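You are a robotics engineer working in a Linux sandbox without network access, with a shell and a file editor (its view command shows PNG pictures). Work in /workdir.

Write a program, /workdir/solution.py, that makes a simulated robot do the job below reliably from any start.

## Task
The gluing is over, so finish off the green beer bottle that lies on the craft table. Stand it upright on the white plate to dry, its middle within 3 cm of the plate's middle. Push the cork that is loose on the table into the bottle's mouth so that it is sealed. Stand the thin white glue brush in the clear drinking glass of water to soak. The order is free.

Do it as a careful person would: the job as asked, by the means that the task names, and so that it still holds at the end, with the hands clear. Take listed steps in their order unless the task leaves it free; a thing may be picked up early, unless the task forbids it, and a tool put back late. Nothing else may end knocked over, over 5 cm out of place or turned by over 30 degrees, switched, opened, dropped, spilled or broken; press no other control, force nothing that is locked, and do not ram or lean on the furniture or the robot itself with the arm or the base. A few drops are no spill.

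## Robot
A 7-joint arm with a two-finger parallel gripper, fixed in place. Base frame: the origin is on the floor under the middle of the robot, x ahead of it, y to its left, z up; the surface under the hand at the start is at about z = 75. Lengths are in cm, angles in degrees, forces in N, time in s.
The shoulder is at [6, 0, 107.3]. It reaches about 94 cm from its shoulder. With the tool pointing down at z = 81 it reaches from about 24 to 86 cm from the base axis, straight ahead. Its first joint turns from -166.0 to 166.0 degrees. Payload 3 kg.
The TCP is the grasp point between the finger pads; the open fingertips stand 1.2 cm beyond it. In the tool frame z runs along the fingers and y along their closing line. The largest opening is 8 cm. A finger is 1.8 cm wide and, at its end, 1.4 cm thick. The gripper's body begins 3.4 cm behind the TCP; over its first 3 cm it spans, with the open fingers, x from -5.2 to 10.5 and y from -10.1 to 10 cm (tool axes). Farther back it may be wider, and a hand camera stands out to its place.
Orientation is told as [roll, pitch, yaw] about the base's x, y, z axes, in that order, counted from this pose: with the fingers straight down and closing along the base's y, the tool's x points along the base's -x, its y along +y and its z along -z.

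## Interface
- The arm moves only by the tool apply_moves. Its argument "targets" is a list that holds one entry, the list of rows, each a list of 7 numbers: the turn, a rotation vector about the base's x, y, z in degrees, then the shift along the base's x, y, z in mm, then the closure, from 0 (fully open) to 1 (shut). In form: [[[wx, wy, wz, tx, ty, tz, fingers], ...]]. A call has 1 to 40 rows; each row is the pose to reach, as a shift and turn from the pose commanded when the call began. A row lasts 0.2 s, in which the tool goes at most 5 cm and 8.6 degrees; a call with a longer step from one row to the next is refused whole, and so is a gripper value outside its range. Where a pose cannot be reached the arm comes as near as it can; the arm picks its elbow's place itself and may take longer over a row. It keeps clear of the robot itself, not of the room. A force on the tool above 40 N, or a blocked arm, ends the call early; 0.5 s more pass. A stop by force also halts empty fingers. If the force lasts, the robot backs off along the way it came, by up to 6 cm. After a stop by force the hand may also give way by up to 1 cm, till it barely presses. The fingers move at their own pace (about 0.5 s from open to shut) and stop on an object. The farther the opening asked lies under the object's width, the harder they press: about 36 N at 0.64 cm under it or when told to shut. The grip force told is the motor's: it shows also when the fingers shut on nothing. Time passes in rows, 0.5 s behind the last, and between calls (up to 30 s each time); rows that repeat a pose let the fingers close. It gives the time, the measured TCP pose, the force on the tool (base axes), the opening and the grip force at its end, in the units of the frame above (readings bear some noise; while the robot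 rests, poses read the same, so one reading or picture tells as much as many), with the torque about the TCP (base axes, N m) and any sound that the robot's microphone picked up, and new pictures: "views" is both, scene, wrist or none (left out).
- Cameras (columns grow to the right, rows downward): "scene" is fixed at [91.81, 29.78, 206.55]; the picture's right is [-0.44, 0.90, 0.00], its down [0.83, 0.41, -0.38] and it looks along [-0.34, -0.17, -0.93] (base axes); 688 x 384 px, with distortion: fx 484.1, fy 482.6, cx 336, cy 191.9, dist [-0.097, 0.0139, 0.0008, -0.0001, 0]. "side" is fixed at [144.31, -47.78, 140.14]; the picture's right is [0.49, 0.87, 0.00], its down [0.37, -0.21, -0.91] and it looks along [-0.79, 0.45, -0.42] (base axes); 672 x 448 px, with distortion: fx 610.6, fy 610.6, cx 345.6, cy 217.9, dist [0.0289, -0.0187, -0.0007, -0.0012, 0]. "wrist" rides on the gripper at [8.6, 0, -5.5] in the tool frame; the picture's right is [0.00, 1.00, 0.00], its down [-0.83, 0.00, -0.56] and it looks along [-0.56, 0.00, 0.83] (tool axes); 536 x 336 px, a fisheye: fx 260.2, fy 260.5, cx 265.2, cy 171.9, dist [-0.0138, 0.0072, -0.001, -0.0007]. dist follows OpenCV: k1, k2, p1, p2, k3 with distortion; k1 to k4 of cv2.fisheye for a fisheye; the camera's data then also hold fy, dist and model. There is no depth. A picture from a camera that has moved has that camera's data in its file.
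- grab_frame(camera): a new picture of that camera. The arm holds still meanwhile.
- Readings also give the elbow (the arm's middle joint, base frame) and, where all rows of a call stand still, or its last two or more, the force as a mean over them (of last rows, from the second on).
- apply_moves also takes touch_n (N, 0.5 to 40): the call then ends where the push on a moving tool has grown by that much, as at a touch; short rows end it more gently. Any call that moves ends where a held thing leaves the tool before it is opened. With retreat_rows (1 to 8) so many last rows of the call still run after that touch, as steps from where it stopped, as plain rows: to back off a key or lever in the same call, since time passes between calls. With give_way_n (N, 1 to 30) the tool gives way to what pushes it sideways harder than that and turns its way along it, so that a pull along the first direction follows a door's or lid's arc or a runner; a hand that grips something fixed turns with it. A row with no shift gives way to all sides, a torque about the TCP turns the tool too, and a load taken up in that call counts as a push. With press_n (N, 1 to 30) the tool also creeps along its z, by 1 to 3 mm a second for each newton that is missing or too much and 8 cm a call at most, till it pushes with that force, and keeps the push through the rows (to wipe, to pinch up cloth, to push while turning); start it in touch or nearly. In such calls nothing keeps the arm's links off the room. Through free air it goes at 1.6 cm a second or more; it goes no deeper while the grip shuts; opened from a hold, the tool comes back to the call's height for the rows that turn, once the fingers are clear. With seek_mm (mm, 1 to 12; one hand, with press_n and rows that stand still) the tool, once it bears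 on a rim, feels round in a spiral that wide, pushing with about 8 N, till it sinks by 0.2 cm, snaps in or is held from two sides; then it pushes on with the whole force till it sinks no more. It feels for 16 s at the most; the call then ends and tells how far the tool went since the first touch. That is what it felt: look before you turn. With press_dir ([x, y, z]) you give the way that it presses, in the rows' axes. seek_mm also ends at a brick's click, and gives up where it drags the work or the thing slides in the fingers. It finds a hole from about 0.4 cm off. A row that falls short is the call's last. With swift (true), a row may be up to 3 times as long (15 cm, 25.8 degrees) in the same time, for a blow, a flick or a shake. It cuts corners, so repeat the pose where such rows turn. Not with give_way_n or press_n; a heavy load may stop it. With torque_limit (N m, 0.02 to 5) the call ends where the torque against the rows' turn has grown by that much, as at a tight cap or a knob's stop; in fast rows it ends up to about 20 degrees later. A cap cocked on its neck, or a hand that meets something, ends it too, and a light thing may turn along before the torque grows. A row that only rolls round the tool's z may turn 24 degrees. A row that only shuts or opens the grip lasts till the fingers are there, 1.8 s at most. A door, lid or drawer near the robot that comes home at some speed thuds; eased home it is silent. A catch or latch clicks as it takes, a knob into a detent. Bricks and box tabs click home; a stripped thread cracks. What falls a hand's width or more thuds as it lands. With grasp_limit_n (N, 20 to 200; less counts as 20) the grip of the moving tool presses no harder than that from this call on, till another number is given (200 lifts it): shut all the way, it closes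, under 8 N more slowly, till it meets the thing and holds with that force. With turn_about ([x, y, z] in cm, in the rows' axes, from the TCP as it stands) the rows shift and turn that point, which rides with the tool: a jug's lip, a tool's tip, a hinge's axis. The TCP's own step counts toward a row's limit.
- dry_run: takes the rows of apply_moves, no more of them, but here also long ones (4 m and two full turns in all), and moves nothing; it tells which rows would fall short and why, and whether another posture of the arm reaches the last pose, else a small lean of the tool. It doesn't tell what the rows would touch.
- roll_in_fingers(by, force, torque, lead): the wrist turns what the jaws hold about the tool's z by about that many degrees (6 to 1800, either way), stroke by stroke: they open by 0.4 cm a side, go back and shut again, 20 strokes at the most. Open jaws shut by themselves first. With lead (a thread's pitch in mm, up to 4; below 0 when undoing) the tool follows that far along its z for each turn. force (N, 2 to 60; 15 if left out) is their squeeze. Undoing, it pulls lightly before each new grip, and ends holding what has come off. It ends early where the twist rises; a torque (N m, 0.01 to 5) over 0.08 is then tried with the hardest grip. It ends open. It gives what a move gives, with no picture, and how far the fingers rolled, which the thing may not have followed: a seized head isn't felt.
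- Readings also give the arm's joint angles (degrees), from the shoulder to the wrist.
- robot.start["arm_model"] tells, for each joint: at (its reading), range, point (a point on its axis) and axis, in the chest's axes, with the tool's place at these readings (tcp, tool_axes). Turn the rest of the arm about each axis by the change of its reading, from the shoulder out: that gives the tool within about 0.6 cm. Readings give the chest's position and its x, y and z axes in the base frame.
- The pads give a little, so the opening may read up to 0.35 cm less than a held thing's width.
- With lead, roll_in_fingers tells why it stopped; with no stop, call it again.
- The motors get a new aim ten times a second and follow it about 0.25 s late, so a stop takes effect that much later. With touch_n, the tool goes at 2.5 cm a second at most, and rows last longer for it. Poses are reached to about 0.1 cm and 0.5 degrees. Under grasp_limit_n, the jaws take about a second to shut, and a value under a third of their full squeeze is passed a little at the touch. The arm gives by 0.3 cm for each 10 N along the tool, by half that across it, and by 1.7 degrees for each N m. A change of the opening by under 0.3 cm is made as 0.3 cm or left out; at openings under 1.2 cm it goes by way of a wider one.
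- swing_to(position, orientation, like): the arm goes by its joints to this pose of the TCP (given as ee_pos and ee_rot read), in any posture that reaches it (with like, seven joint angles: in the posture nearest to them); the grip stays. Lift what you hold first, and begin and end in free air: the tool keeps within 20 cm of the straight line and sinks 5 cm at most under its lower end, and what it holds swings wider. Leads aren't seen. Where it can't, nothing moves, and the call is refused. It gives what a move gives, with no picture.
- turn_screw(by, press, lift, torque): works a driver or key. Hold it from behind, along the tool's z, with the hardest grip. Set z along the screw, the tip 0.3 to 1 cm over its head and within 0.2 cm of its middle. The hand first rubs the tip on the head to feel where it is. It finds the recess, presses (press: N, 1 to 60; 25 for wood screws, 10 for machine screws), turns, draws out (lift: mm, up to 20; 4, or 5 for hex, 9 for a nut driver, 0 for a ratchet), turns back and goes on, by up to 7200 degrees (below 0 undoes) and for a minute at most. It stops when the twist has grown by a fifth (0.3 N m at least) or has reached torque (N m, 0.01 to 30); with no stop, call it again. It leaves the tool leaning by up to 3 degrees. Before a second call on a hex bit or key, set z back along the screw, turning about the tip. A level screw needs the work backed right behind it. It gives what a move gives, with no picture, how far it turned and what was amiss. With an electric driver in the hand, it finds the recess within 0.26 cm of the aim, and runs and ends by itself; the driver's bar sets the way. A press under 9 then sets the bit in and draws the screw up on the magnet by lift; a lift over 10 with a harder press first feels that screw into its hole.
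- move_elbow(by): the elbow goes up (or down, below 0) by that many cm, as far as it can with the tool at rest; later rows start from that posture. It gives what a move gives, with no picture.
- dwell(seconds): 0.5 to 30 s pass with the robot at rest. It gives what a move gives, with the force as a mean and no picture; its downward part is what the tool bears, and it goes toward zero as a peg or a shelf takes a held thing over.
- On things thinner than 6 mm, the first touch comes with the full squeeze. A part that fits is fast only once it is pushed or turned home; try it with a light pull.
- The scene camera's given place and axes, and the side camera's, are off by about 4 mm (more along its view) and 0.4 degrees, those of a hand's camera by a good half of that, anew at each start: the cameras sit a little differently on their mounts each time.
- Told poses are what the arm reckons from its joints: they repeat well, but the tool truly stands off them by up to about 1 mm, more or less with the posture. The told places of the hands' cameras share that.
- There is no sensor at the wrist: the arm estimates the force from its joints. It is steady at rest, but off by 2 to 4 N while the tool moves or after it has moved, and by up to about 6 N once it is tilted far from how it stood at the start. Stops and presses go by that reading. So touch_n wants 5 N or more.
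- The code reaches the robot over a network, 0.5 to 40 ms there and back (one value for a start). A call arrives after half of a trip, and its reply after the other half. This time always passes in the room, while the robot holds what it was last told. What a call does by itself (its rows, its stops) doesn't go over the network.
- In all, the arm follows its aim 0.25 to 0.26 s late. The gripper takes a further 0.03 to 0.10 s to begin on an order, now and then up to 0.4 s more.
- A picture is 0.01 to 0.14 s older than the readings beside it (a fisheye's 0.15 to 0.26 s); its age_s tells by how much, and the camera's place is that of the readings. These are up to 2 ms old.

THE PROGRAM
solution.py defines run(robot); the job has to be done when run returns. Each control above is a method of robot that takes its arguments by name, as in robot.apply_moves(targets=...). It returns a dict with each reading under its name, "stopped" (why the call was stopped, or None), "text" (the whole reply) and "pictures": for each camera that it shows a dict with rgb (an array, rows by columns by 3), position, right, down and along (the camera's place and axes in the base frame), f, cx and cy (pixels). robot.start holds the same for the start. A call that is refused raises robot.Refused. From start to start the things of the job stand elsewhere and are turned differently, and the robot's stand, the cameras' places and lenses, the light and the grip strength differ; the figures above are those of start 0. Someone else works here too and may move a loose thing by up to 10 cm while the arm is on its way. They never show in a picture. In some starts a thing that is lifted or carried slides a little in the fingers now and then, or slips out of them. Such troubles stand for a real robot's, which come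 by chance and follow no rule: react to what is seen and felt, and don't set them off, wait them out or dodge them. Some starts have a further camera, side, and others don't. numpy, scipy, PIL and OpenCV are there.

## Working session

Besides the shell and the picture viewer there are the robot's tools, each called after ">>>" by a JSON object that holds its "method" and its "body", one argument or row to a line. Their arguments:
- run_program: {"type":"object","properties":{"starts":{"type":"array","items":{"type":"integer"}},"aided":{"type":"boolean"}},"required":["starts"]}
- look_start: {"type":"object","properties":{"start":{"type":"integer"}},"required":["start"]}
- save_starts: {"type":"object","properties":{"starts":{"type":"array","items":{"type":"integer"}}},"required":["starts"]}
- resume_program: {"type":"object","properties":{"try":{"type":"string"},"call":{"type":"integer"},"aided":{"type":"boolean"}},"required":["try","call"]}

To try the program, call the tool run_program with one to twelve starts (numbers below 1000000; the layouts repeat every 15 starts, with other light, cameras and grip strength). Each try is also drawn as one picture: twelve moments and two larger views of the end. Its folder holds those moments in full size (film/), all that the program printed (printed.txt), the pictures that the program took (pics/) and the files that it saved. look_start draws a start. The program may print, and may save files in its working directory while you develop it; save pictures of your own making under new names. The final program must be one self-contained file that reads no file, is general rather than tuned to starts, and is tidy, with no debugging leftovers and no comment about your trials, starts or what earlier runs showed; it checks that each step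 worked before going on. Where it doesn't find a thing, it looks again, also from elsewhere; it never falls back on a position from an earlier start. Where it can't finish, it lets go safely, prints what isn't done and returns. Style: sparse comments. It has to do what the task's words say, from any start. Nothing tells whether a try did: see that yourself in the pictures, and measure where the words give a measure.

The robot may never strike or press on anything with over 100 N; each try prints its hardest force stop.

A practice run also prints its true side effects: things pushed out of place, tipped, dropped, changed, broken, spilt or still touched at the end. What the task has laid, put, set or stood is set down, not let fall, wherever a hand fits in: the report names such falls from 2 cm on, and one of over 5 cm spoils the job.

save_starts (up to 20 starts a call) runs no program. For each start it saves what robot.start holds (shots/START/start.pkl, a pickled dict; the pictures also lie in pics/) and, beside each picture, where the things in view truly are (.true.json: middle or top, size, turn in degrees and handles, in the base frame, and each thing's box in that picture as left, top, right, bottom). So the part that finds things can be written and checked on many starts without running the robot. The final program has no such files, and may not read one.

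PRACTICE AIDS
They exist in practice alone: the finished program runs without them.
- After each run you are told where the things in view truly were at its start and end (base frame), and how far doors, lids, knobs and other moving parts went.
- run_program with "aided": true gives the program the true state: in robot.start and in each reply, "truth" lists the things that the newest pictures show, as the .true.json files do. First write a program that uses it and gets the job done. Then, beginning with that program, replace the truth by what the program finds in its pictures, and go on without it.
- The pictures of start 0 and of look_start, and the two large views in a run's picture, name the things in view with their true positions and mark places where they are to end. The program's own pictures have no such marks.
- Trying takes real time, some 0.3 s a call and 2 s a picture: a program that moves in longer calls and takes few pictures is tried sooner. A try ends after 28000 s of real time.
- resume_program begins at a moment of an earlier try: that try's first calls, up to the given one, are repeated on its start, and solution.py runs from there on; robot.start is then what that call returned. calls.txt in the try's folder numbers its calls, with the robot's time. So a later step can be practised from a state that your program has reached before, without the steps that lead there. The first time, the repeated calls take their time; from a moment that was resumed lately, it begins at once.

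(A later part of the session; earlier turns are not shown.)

>>> {"method": "run_program", "body": {
  "starts": [1504,3004,1507,1508,1509,1510,1512,1513,1514,1501,1502,1505]
}}

```text
start 1504: the program ran to its end; ended at 193 s after 125 calls; force stops 0; side effects: none; picture: runs/029_start1504/film.png
truly, at the start (base frame, cm): beer bottle middle [41.4, 14.0, 78.7], turned -148.0 degrees; plate top [73.6, 22.7, 75.3], turned -76.0 degrees; glue brush middle [56.0, 33.1, 75.4], turned -99.0 degrees; rinsing glass middle [59.3, -6.9, 80.0], turned 26.0 degrees; small spray bottle trigger middle [39.0, -28.0, 93.0], turned to -0.0 degrees (shut 0.0, open 20.0); red sand jar lid middle [35.8, -19.0, 82.6], turned 87.0 degrees; blue sand jar lid middle [35.0, -9.5, 82.6], turned 78.0 degrees; small spray bottle middle [36.0, -28.5, 86.2], turned -170.0 degrees; red sand jar middle [35.8, -19.0, 78.9], turned 87.0 degrees; blue sand jar middle [35.0, -9.5, 78.9], turned 78.0 degrees; funnel middle [47.7, -17.6, 79.1], turned -70.0 degrees; banding wheel plate middle [43.5, -40.5, 80.5], turned to -0.0 degrees (shut 0.0, open 360.0); mixing cup middle [61.5, -19.5, 78.0], turned 90.0 degrees; banding wheel middle [43.5, -40.5, 77.3], turned 90.0 degrees
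truly, at the end (base frame, cm): beer bottle middle [73.1, 22.8, 89.3], turned 141.0 degrees; plate top [73.6, 22.7, 75.3], turned -76.0 degrees; glue brush middle [61.1, -6.1, 83.6], turned -158.0 degrees; rinsing glass middle [59.3, -6.9, 80.0], turned 26.0 degrees; bottle cork middle [73.1, 22.8, 102.9], turned 85.0 degrees
truly, parts that move: small spray bottle trigger turns from 0 (shut) to 20 (open) degrees: -0 at the start, -0 to -0 on the way, -0 at the end; banding wheel plate turns from 0 (shut) to 360 (open) degrees: -0 at the start, -0 to -0 on the way, -0 at the end; spares drawer slides from 0 (shut) to 95 (open) mm: 0 at the start, 0 to 0 on the way, 0 at the end; dial turns from 0 (shut) to 355 (open) degrees: 0 at the start, 0 to 0 on the way, 0 at the end; tubes drawer slides from 0 (shut) to 95 (open) mm: 0 at the start, 0 to 0 on the way, 0 at the end; sticks drawer slides from 0 (shut) to 95 (open) mm: 0 at the start, 0 to 0 on the way, 0 at the end; corks drawer slides from 0 (shut) to 95 (open) mm: 0 at the start, 0 to 0 on the way, 0 at the end
Done.

start 3004: the program ran to its end; ended at 182 s after 119 calls; force stops 0; side effects: none; picture: runs/029_start3004/film.png
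truly, at the start (base frame, cm): beer bottle middle [41.4, 14.0, 78.7], turned -148.0 degrees; plate top [73.6, 22.7, 75.3], turned -76.0 degrees; glue brush middle [56.0, 33.1, 75.4], turned -99.0 degrees; rinsing glass middle [59.3, -6.9, 80.0], turned 26.0 degrees; paint bottle cap middle [33.9, 40.6, 86.2], turned 110.0 degrees; purple paint tube cap middle [31.5, 38.6, 84.5], turned -67.0 degrees; paint bottle cap middle [35.0, 38.7, 85.0], turned 60.0 degrees; pink paint tube cap middle [36.5, 37.3, 84.5], turned 37.0 degrees; white paint tube cap middle [37.5, 40.9, 84.6], turned 108.0 degrees; purple paint tube middle [32.1, 38.9, 80.1], turned -67.0 degrees; paint bottle middle [33.9, 40.6, 81.0], turned 110.0 degrees; pink paint tube middle [36.2, 37.6, 80.0], turned 37.0 degrees; white paint tube middle [37.0, 40.7, 80.1], turned 108.0 degrees; paint bottle middle [35.0, 38.7, 80.4], turned 60.0 degrees; flame tin middle [34.5, 39.9, 79.6], turned 90.0 degrees; glue jar middle [37.8, 30.4, 79.7], turned 90.0 degrees
truly, at the end (base frame, cm): beer bottle middle [73.5, 22.3, 89.3], turned 41.0 degrees; plate top [73.6, 22.7, 75.3], turned -76.0 degrees; glue brush middle [61.1, -6.1, 83.6], turned -158.0 degrees; rinsing glass middle [59.3, -6.9, 80.0], turned 26.0 degrees; bottle cork middle [73.5, 22.3, 102.9], turned 83.0 degrees
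truly, parts that move: small spray bottle trigger turns from 0 (shut) to 20 (open) degrees: -0 at the start, -0 to -0 on the way, -0 at the end; banding wheel plate turns from 0 (shut) to 360 (open) degrees: -0 at the start, -0 to -0 on the way, -0 at the end; spares drawer slides from 0 (shut) to 95 (open) mm: 0 at the start, 0 to 0 on the way, 0 at the end; tubes drawer slides from 0 (shut) to 95 (open) mm: 0 at the start, 0 to 0 on the way, 0 at the end; sticks drawer slides from 0 (shut) to 95 (open) mm: 0 at the start, 0 to 0 on the way, 0 at the end; corks drawer slides from 0 (shut) to 95 (open) mm: 0 at the start, 0 to 0 on the way, 0 at the end; dial turns from 0 (shut) to 355 (open) degrees: 0 at the start, 0 to 0 on the way, 0 at the end
Done.

start 1507: the program ran to its end; ended at 188 s after 125 calls; force stops 0; side effects: none; picture: runs/029_start1507/film.png
truly, at the start (base frame, cm): beer bottle middle [41.4, 19.0, 78.7], turned -148.0 degrees; plate top [64.6, 29.3, 75.3], turned 90.0 degrees; glue brush middle [50.8, 44.1, 75.4], turned 173.0 degrees; rinsing glass middle [63.7, -2.7, 80.0], turned 165.0 degrees; paint bottle cap middle [33.9, 45.6, 86.2], turned 110.0 degrees; paint bottle cap middle [35.0, 43.7, 85.0], turned 60.0 degrees; purple paint tube cap middle [31.5, 43.6, 84.5], turned -67.0 degrees; white paint tube cap middle [37.5, 45.8, 84.6], turned 108.0 degrees; pink paint tube cap middle [36.5, 42.2, 84.5], turned 37.0 degrees; purple paint tube middle [32.1, 43.9, 80.1], turned -67.0 degrees; paint bottle middle [33.9, 45.6, 81.0], turned 110.0 degrees; white paint tube middle [37.0, 45.7, 80.1], turned 108.0 degrees; pink paint tube middle [36.2, 42.6, 80.0], turned 37.0 degrees; paint bottle middle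 [35.0, 43.7, 80.4], turned 60.0 degrees; flame tin middle [34.5, 44.9, 79.6], turned 90.0 degrees; glue jar middle [37.8, 35.3, 79.7], turned 90.0 degrees
truly, at the end (base frame, cm): beer bottle middle [64.4, 29.5, 89.3], turned 151.0 degrees; plate top [64.6, 29.3, 75.3], turned 90.0 degrees; glue brush middle [65.6, -2.1, 83.6], turned -161.0 degrees; rinsing glass middle [63.7, -2.7, 80.0], turned 165.0 degrees; bottle cork middle [64.4, 29.5, 102.9], turned 133.0 degrees
truly, parts that move: small spray bottle trigger turns from 0 (shut) to 20 (open) degrees: -0 at the start, -0 to -0 on the way, -0 at the end; banding wheel plate turns from 0 (shut) to 360 (open) degrees: -0 at the start, -0 to -0 on the way, -0 at the end; spares drawer slides from 0 (shut) to 95 (open) mm: 0 at the start, 0 to 0 on the way, 0 at the end; sticks drawer slides from 0 (shut) to 95 (open) mm: 0 at the start, 0 to 0 on the way, 0 at the end; tubes drawer slides from 0 (shut) to 95 (open) mm: 0 at the start, 0 to 0 on the way, 0 at the end; corks drawer slides from 0 (shut) to 95 (open) mm: 0 at the start, 0 to 0 on the way, 0 at the end; dial turns from 0 (shut) to 355 (open) degrees: 0 at the start, 0 to 0 on the way, 0 at the end
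Done.

start 1508: the program ran to its end; ended at 187 s after 123 calls; force stops 0; side effects: none; picture: runs/029_start1508/film.png
truly, at the start (base frame, cm): beer bottle middle [48.6, 61.0, 78.7], turned 32.0 degrees; plate top [19.7, 51.8, 75.3], turned -8.0 degrees; glue brush middle [39.2, 32.6, 75.4], turned -10.0 degrees; rinsing glass middle [26.2, 81.4, 80.0], turned -85.0 degrees; teaspoon middle [19.0, 34.5, 75.7], turned 4.0 degrees; plate middle [19.7, 51.8, 76.1], turned -8.0 degrees
truly, at the end (base frame, cm): beer bottle middle [20.5, 51.0, 89.3], turned 61.0 degrees; plate top [19.7, 51.8, 75.3], turned -8.0 degrees; glue brush middle [25.2, 83.1, 83.6], turned -59.0 degrees; rinsing glass middle [26.2, 81.4, 80.0], turned -85.0 degrees; bottle cork middle [20.5, 51.0, 102.9], turned -105.0 degrees
truly, parts that move: small spray bottle trigger turns from 0 (shut) to 20 (open) degrees: -0 at the start, -0 to -0 on the way, -0 at the end
Done.

start 1509: the program ran to its end; ended at 192 s after 128 calls; force stops 0; side effects: none; picture: runs/029_start1509/film.png
truly, at the start (base frame, cm): beer bottle middle [39.1, -12.3, 78.7], turned 167.0 degrees; plate top [68.7, -27.4, 75.3], turned 37.0 degrees; glue brush middle [58.3, -4.4, 75.4], turned -155.0 degrees; rinsing glass middle [41.1, -40.0, 80.0], turned -40.0 degrees; small spray bottle trigger middle [7.8, -40.3, 93.0], turned to -0.0 degrees (shut 0.0, open 20.0); red sand jar lid middle [11.9, -31.7, 82.6], turned 42.0 degrees; small spray bottle middle [5.3, -38.5, 86.2], turned 145.0 degrees; blue sand jar lid middle [18.0, -24.4, 82.6], turned 33.0 degrees; red sand jar middle [11.9, -31.7, 78.9], turned 42.0 degrees; funnel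 middle [21.3, -39.2, 79.1], turned -115.0 degrees; banding wheel plate middle [2.1, -52.3, 80.5], turned to -0.0 degrees (shut 0.0, open 360.0); blue sand jar middle [18.0, -24.4, 78.9], turned 33.0 degrees; mixing cup middle [29.7, -50.2, 78.0], turned 45.0 degrees; banding wheel middle [2.1, -52.3, 77.3], turned 45.0 degrees
truly, at the end (base frame, cm): beer bottle middle [68.6, -27.2, 89.3], turned 171.0 degrees; plate top [68.7, -27.4, 75.3], turned 37.0 degrees; glue brush middle [42.6, -41.2, 83.6], turned 140.0 degrees; rinsing glass middle [41.1, -40.0, 80.0], turned -40.0 degrees; bottle cork middle [68.6, -27.2, 102.9], turned 60.0 degrees
truly, parts that move: small spray bottle trigger turns from 0 (shut) to 20 (open) degrees: -0 at the start, -0 to -0 on the way, -0 at the end; banding wheel plate turns from 0 (shut) to 360 (open) degrees: -0 at the start, -0 to -0 on the way, -0 at the end; spares drawer slides from 0 (shut) to 95 (open) mm: 0 at the start, 0 to 0 on the way, 0 at the end; dial turns from 0 (shut) to 355 (open) degrees: 0 at the start, 0 to 0 on the way, 0 at the end; tubes drawer slides from 0 (shut) to 95 (open) mm: 0 at the start, 0 to 0 on the way, 0 at the end; sticks drawer slides from 0 (shut) to 95 (open) mm: 0 at the start, 0 to 0 on the way, 0 at the end
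Done.

start 1510: the program ran to its end; ended at 191 s after 123 calls; force stops 0; side effects: none; picture: runs/029_start1510/film.png
truly, at the start (base frame, cm): beer bottle middle [35.6, -15.8, 78.7], turned 167.0 degrees; plate top [59.3, -25.0, 75.3], turned 45.0 degrees; glue brush middle [54.8, -7.9, 75.4], turned -155.0 degrees; rinsing glass middle [38.0, -48.9, 80.0], turned 172.0 degrees; paint bottle cap middle [49.2, 8.3, 86.2], turned 65.0 degrees; pink paint tube cap middle [48.6, 4.1, 84.5], turned -8.0 degrees; paint bottle cap middle [48.6, 6.1, 85.0], turned 15.0 degrees; white paint tube cap middle [51.9, 5.9, 84.6], turned 63.0 degrees; purple paint tube cap middle [46.1, 8.5, 84.5], turned -112.0 degrees; pink paint tube middle [48.7, 4.5, 80.0], turned -8.0 degrees; white paint tube middle [51.4, 6.1, 80.1], turned 63.0 degrees; glue jar middle [44.6, -1.7, 79.7], turned 45.0 degrees; paint bottle middle [48.6, 6.1, 80.4], turned 15.0 degrees; paint bottle middle [49.2, 8.3, 81.0], turned 65.0 degrees; purple paint tube middle [46.7, 8.3, 80.1], turned -112.0 degrees; flame tin middle [49.1, 7.3, 79.6], turned 45.0 degrees
truly, at the end (base frame, cm): beer bottle middle [59.0, -25.1, 89.3], turned 111.0 degrees; plate top [59.3, -25.0, 75.3], turned 45.0 degrees; glue brush middle [39.5, -50.1, 83.6], turned 143.0 degrees; rinsing glass middle [38.0, -48.9, 80.0], turned 172.0 degrees; bottle cork middle [59.0, -25.1, 102.9], turned 45.0 degrees
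truly, parts that move: small spray bottle trigger turns from 0 (shut) to 20 (open) degrees: -0 at the start, -0 to -0 on the way, -0 at the end; banding wheel plate turns from 0 (shut) to 360 (open) degrees: -0 at the start, -0 to -0 on the way, -0 at the end; spares drawer slides from 0 (shut) to 95 (open) mm: 0 at the start, 0 to 0 on the way, 0 at the end; dial turns from 0 (shut) to 355 (open) degrees: 0 at the start, 0 to 0 on the way, 0 at the end; tubes drawer slides from 0 (shut) to 95 (open) mm: 0 at the start, 0 to 0 on the way, 0 at the end; sticks drawer slides from 0 (shut) to 95 (open) mm: 0 at the start, 0 to 0 on the way, 0 at the end
Done.

start 1512: the program ran to its end; ended at 186 s after 124 calls; force stops 0; side effects: none; picture: runs/029_start1512/film.png
truly, at the start (base frame, cm): beer bottle middle [36.4, 19.0, 78.7], turned -148.0 degrees; plate top [65.9, 29.8, 75.3], turned 86.0 degrees; glue brush middle [44.3, 38.2, 75.4], turned -110.0 degrees; rinsing glass middle [54.8, -1.7, 80.0], turned -95.0 degrees; small spray bottle trigger middle [34.0, -23.0, 93.0], turned to -0.0 degrees (shut 0.0, open 20.0); red sand jar lid middle [30.8, -14.0, 82.6], turned 87.0 degrees; small spray bottle middle [31.0, -23.5, 86.2], turned -170.0 degrees; funnel middle [42.7, -12.6, 79.1], turned -70.0 degrees; mixing cup middle [56.5, -14.5, 78.0], turned 90.0 degrees; blue sand jar lid middle [30.0, -4.5, 82.6], turned 78.0 degrees; red sand jar middle [30.8, -14.0, 78.9], turned 87.0 degrees; banding wheel plate middle [38.5, -35.5, 80.5], turned to -0.0 degrees (shut 0.0, open 360.0); blue sand jar middle [30.0, -4.5, 78.9], turned 78.0 degrees; banding wheel middle [38.5, -35.5, 77.3], turned 90.0 degrees; sponge middle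 [69.5, -17.5, 76.6]; water bowl middle [65.0, -34.0, 77.8], turned 90.0 degrees
truly, at the end (base frame, cm): beer bottle middle [65.7, 29.9, 89.3], turned 151.0 degrees; plate top [65.9, 29.8, 75.3], turned 86.0 degrees; glue brush middle [56.6, -1.1, 83.7], turned -160.0 degrees; rinsing glass middle [54.8, -1.7, 80.0], turned -95.0 degrees; bottle cork middle [65.7, 29.9, 102.9], turned 109.0 degrees
truly, parts that move: small spray bottle trigger turns from 0 (shut) to 20 (open) degrees: -0 at the start, -0 to -0 on the way, -0 at the end; banding wheel plate turns from 0 (shut) to 360 (open) degrees: -0 at the start, -0 to -0 on the way, -0 at the end; spares drawer slides from 0 (shut) to 95 (open) mm: 0 at the start, 0 to 0 on the way, 0 at the end; sticks drawer slides from 0 (shut) to 95 (open) mm: 0 at the start, 0 to 0 on the way, 0 at the end; dial turns from 0 (shut) to 355 (open) degrees: 0 at the start, 0 to 0 on the way, 0 at the end; tubes drawer slides from 0 (shut) to 95 (open) mm: 0 at the start, 0 to 0 on the way, 0 at the end; corks drawer slides from 0 (shut) to 95 (open) mm: 0 at the start, 0 to 0 on the way, 0 at the end
Done.

start 1513: the program ran to its end; ended at 177 s after 118 calls; force stops 0; side effects: none; picture: runs/029_start1513/film.png
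truly, at the start (base frame, cm): beer bottle middle [41.4, 19.0, 78.7], turned -148.0 degrees; plate top [75.0, 25.6, 75.3], turned -91.0 degrees; glue brush middle [52.0, 44.2, 75.4], turned 150.0 degrees; rinsing glass middle [72.8, -5.5, 80.0], turned -89.0 degrees; paint bottle cap middle [33.9, 45.6, 86.2], turned 110.0 degrees; paint bottle cap middle [35.0, 43.7, 85.0], turned 60.0 degrees; pink paint tube cap middle [36.5, 42.3, 84.5], turned 37.0 degrees; purple paint tube cap middle [31.5, 43.6, 84.5], turned -67.0 degrees; white paint tube cap middle [37.5, 45.9, 84.6], turned 108.0 degrees; pink paint tube middle [36.2, 42.6, 80.0], turned 37.0 degrees; glue jar middle [37.8, 35.4, 79.7], turned 90.0 degrees; purple paint tube middle [32.1, 43.9, 80.1], turned -67.0 degrees; white paint tube middle [37.0, 45.7, 80.1], turned 108.0 degrees; paint bottle middle [35.0, 43.7, 80.4], turned 60.0 degrees; paint bottle middle [33.9, 45.6, 81.0], turned 110.0 degrees; flame tin middle [34.5, 44.9, 79.6], turned 90.0 degrees
truly, at the end (base frame, cm): beer bottle middle [74.5, 25.4, 89.3], turned 41.0 degrees; plate top [75.0, 25.6, 75.3], turned -91.0 degrees; glue brush middle [73.7, -7.2, 83.6], turned 119.0 degrees; rinsing glass middle [72.8, -5.5, 80.0], turned -89.0 degrees; bottle cork middle [74.5, 25.4, 102.9], turned 104.0 degrees
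truly, parts that move: small spray bottle trigger turns from 0 (shut) to 20 (open) degrees: -0 at the start, -0 to -0 on the way, -0 at the end; banding wheel plate turns from 0 (shut) to 360 (open) degrees: -0 at the start, -0 to -0 on the way, -0 at the end; sticks drawer slides from 0 (shut) to 95 (open) mm: 0 at the start, 0 to 0 on the way, 0 at the end; dial turns from 0 (shut) to 355 (open) degrees: 0 at the start, 0 to 0 on the way, 0 at the end
Done.

start 1514: the program ran to its end; ended at 189 s after 122 calls; force stops 0; side effects: none; picture: runs/029_start1514/film.png
truly, at the start (base frame, cm): beer bottle middle [36.4, 19.0, 78.7], turned -148.0 degrees; plate top [63.4, 26.0, 75.3], turned -99.0 degrees; glue brush middle [44.3, 38.1, 75.4], turned -110.0 degrees; rinsing glass middle [54.8, -3.1, 80.0], turned 65.0 degrees; blue sand jar lid middle [30.0, -4.5, 82.6], turned 78.0 degrees; small spray bottle trigger middle [34.0, -23.0, 93.0], turned to -0.0 degrees (shut 0.0, open 20.0); blue sand jar middle [30.0, -4.5, 78.9], turned 78.0 degrees; red sand jar lid middle [30.8, -14.0, 82.6], turned 87.0 degrees; funnel middle [42.7, -12.6, 79.1], turned -70.0 degrees; yellow sand jar middle [62.5, 8.5, 78.9], turned 82.0 degrees; red sand jar middle [30.8, -14.0, 78.9], turned 87.0 degrees; glue jar lid middle [32.8, 26.9, 75.7], turned 89.0 degrees
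truly, at the end (base frame, cm): beer bottle middle [63.5, 25.6, 89.3], turned 31.0 degrees; plate top [63.4, 26.0, 75.3], turned -99.0 degrees; glue brush middle [56.7, -2.5, 83.6], turned -161.0 degrees; rinsing glass middle [54.8, -3.1, 80.0], turned 65.0 degrees; bottle cork middle [63.5, 25.6, 102.9], turned 87.0 degrees
truly, parts that move: small spray bottle trigger turns from 0 (shut) to 20 (open) degrees: -0 at the start, -0 to -0 on the way, -0 at the end; banding wheel plate turns from 0 (shut) to 360 (open) degrees: -0 at the start, -0 to -0 on the way, -0 at the end; spares drawer slides from 0 (shut) to 95 (open) mm: 0 at the start, 0 to 0 on the way, 0 at the end; sticks drawer slides from 0 (shut) to 95 (open) mm: 0 at the start, 0 to 0 on the way, 0 at the end; tubes drawer slides from 0 (shut) to 95 (open) mm: 0 at the start, 0 to 0 on the way, 0 at the end; corks drawer slides from 0 (shut) to 95 (open) mm: 0 at the start, 0 to 0 on the way, 0 at the end; dial turns from 0 (shut) to 355 (open) degrees: 0 at the start, 0 to 0 on the way, 0 at the end; kitchen scale tare button slides from 0 (shut) to 2 (open) mm: -0 at the start, -0 to -0 on the way, -0 at the end
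Done.

start 1501: the program ran to its end; ended at 191 s after 124 calls; force stops 0; side effects: none; picture: runs/029_start1501/film.png
truly, at the start (base frame, cm): beer bottle middle [41.4, 14.0, 78.7], turned -148.0 degrees; plate top [64.6, 24.3, 75.3], turned 90.0 degrees; glue brush middle [49.3, 33.2, 75.4], turned -110.0 degrees; rinsing glass middle [61.8, -5.8, 80.0], turned 15.0 degrees; paint bottle cap middle [33.9, 40.6, 86.2], turned 110.0 degrees; paint bottle cap middle [35.0, 38.7, 85.0], turned 60.0 degrees; pink paint tube cap middle [36.5, 37.3, 84.5], turned 37.0 degrees; purple paint tube cap middle [31.5, 38.6, 84.5], turned -67.0 degrees; white paint tube cap middle [37.5, 40.9, 84.6], turned 108.0 degrees; pink paint tube middle [36.2, 37.6, 80.0], turned 37.0 degrees; purple paint tube middle [32.1, 38.9, 80.1], turned -67.0 degrees; white paint tube middle [37.0, 40.7, 80.1], turned 108.0 degrees; paint bottle middle [33.9, 40.6, 81.0], turned 110.0 degrees; paint bottle middle [35.0, 38.7, 80.4], turned 60.0 degrees; glue jar middle [37.8, 30.4, 79.7], turned 90.0 degrees; flame tin middle [34.5, 39.9, 79.6], turned 90.0 degrees
truly, at the end (base frame, cm): beer bottle middle [64.6, 24.6, 89.3], turned 161.0 degrees; plate top [64.6, 24.3, 75.3], turned 90.0 degrees; glue brush middle [63.7, -5.8, 83.7], turned 179.0 degrees; rinsing glass middle [61.8, -5.8, 80.0], turned 15.0 degrees; bottle cork middle [64.6, 24.6, 102.9], turned 90.0 degrees
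truly, parts that move: small spray bottle trigger turns from 0 (shut) to 20 (open) degrees: -0 at the start, -0 to -0 on the way, -0 at the end; banding wheel plate turns from 0 (shut) to 360 (open) degrees: -0 at the start, -0 to -0 on the way, -0 at the end; spares drawer slides from 0 (shut) to 95 (open) mm: 0 at the start, 0 to 0 on the way, 0 at the end; tubes drawer slides from 0 (shut) to 95 (open) mm: 0 at the start, 0 to 0 on the way, 0 at the end; sticks drawer slides from 0 (shut) to 95 (open) mm: 0 at the start, 0 to 0 on the way, 0 at the end; corks drawer slides from 0 (shut) to 95 (open) mm: 0 at the start, 0 to 0 on the way, 0 at the end; dial turns from 0 (shut) to 355 (open) degrees: 0 at the start, 0 to 0 on the way, 0 at the end
Done.

start 1502: the program ran to its end; ended at 185 s after 122 calls; force stops 0; side effects: none; picture: runs/029_start1502/film.png
truly, at the start (base frame, cm): beer bottle middle [41.4, 19.0, 78.7], turned -148.0 degrees; plate top [64.6, 29.3, 75.3], turned 90.0 degrees; glue brush middle [49.3, 38.1, 75.4], turned -110.0 degrees; rinsing glass middle [64.4, -5.4, 80.0], turned 89.0 degrees; blue sand jar lid middle [35.0, -4.5, 82.6], turned 78.0 degrees; blue sand jar middle [35.0, -4.5, 78.9], turned 78.0 degrees; red sand jar lid middle [35.8, -14.0, 82.6], turned 87.0 degrees; small spray bottle trigger middle [39.0, -23.0, 93.0], turned to -0.0 degrees (shut 0.0, open 20.0); glue jar lid middle [37.8, 26.9, 75.7], turned 89.0 degrees; glue jar middle [37.8, 35.3, 79.7], turned 90.0 degrees; red sand jar middle [35.8, -14.0, 78.9], turned 87.0 degrees; funnel middle [47.7, -12.6, 79.1], turned -70.0 degrees; pink paint tube cap middle [36.5, 42.2, 84.5], turned 37.0 degrees; paint bottle cap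 middle [35.0, 43.7, 85.0], turned 60.0 degrees; yellow sand jar middle [67.5, 8.5, 78.9], turned 82.0 degrees; purple paint tube cap middle [31.5, 43.6, 84.5], turned -67.0 degrees
truly, at the end (base frame, cm): beer bottle middle [65.0, 29.4, 89.3], turned 161.0 degrees; plate top [64.6, 29.3, 75.3], turned 90.0 degrees; glue brush middle [66.4, -5.4, 83.6], turned 180.0 degrees; rinsing glass middle [64.4, -5.4, 80.0], turned 89.0 degrees; bottle cork middle [65.0, 29.4, 102.9], turned 128.0 degrees
truly, parts that move: small spray bottle trigger turns from 0 (shut) to 20 (open) degrees: -0 at the start, -0 to -0 on the way, -0 at the end; banding wheel plate turns from 0 (shut) to 360 (open) degrees: -0 at the start, -0 to -0 on the way, -0 at the end; spares drawer slides from 0 (shut) to 95 (open) mm: 0 at the start, 0 to 0 on the way, 0 at the end; sticks drawer slides from 0 (shut) to 95 (open) mm: 0 at the start, 0 to 0 on the way, 0 at the end; tubes drawer slides from 0 (shut) to 95 (open) mm: 0 at the start, 0 to 0 on the way, 0 at the end; dial turns from 0 (shut) to 355 (open) degrees: 0 at the start, 0 to 0 on the way, 0 at the end; corks drawer slides from 0 (shut) to 95 (open) mm: 0 at the start, 0 to 0 on the way, 0 at the end
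Done.

start 1505: the program ran to its end; ended at 193 s after 124 calls; force stops 0; side effects: none; picture: runs/029_start1505/film.png
truly, at the start (base frame, cm): beer bottle middle [46.4, 19.0, 78.7], turned -148.0 degrees; plate top [77.6, 27.9, 75.3], turned -6.0 degrees; glue brush middle [54.3, 38.1, 75.4], turned -110.0 degrees; rinsing glass middle [51.8, -0.8, 80.0], turned -85.0 degrees; small spray bottle trigger middle [44.0, -23.0, 93.0], turned to -0.0 degrees (shut 0.0, open 20.0); red sand jar lid middle [40.8, -14.0, 82.6], turned 87.0 degrees; small spray bottle middle [41.0, -23.5, 86.2], turned -170.0 degrees; blue sand jar lid middle [40.0, -4.5, 82.6], turned 78.0 degrees; funnel middle [52.7, -12.6, 79.1], turned -70.0 degrees; red sand jar middle [40.8, -14.0, 78.9], turned 87.0 degrees; mixing cup middle [66.5, -14.5, 78.0], turned 90.0 degrees; blue sand jar middle [40.0, -4.5, 78.9], turned 78.0 degrees; banding wheel plate middle [48.5, -35.5, 80.5], turned to -0.0 degrees (shut 0.0, open 360.0); banding wheel middle [48.5, -35.5, 77.3], turned 90.0 degrees
truly, at the end (base frame, cm): beer bottle middle [77.3, 27.2, 89.3], turned 112.0 degrees; plate top [77.6, 27.9, 75.3], turned -6.0 degrees; glue brush middle [52.7, 0.9, 83.6], turned -118.0 degrees; rinsing glass middle [51.8, -0.8, 80.0], turned -85.0 degrees; bottle cork middle [77.3, 27.2, 102.9], turned 119.0 degrees
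truly, parts that move: small spray bottle trigger turns from 0 (shut) to 20 (open) degrees: -0 at the start, -0 to -0 on the way, -0 at the end; banding wheel plate turns from 0 (shut) to 360 (open) degrees: -0 at the start, -0 to -0 on the way, -0 at the end; spares drawer slides from 0 (shut) to 95 (open) mm: 0 at the start, 0 to 0 on the way, 0 at the end; sticks drawer slides from 0 (shut) to 95 (open) mm: 0 at the start, 0 to 0 on the way, 0 at the end; dial turns from 0 (shut) to 355 (open) degrees: 0 at the start, 0 to 0 on the way, 0 at the end; tubes drawer slides from 0 (shut) to 95 (open) mm: 0 at the start, 0 to 0 on the way, 0 at the end; corks drawer slides from 0 (shut) to 95 (open) mm: 0 at the start, 0 to 0 on the way, 0 at the end
Done.
```

```bash
cd /workdir; cmp solution.py runs/029_start1505/solution.py && echo same; grep -cE 'truth|pickle|_log|open\(' solution.py; tail -14 solution.py
```

```text
same
0
            arm.move(arm.pose.raised(12))


def run(robot):
    job = Job(robot)
    for _ in range(2):  # the second round makes sure that everything still holds
        soaks = job.attempt(job.soak_brush, job.brush_soaks)
        stands = job.attempt(job.stand_bottle, job.bottle_stands)
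        sealed = stands and job.attempt(job.cork_bottle, job.bottle_sealed)
    job.withdraw()
    undone = [what for what, done in (("the brush is not standing in the glass", soaks),
                                      ("the bottle is not standing on the plate's middle", stands),
                                      ("the bottle is not corked", sealed)) if not done]
    print("Not done: " + "; ".join(undone) if undone else "Done.")
```

View /workdir/runs/029_start1508/film.png

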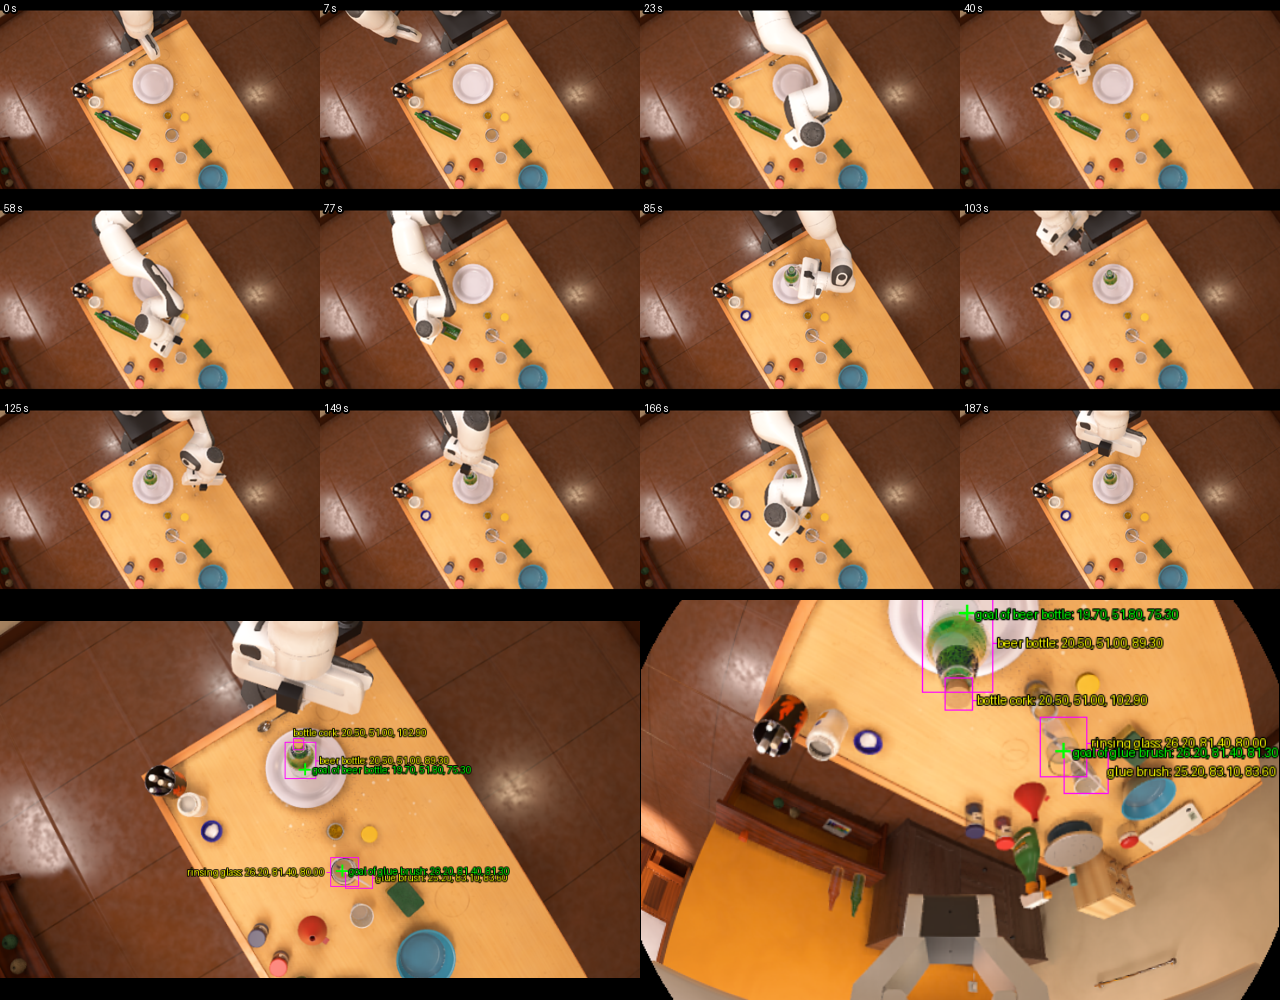

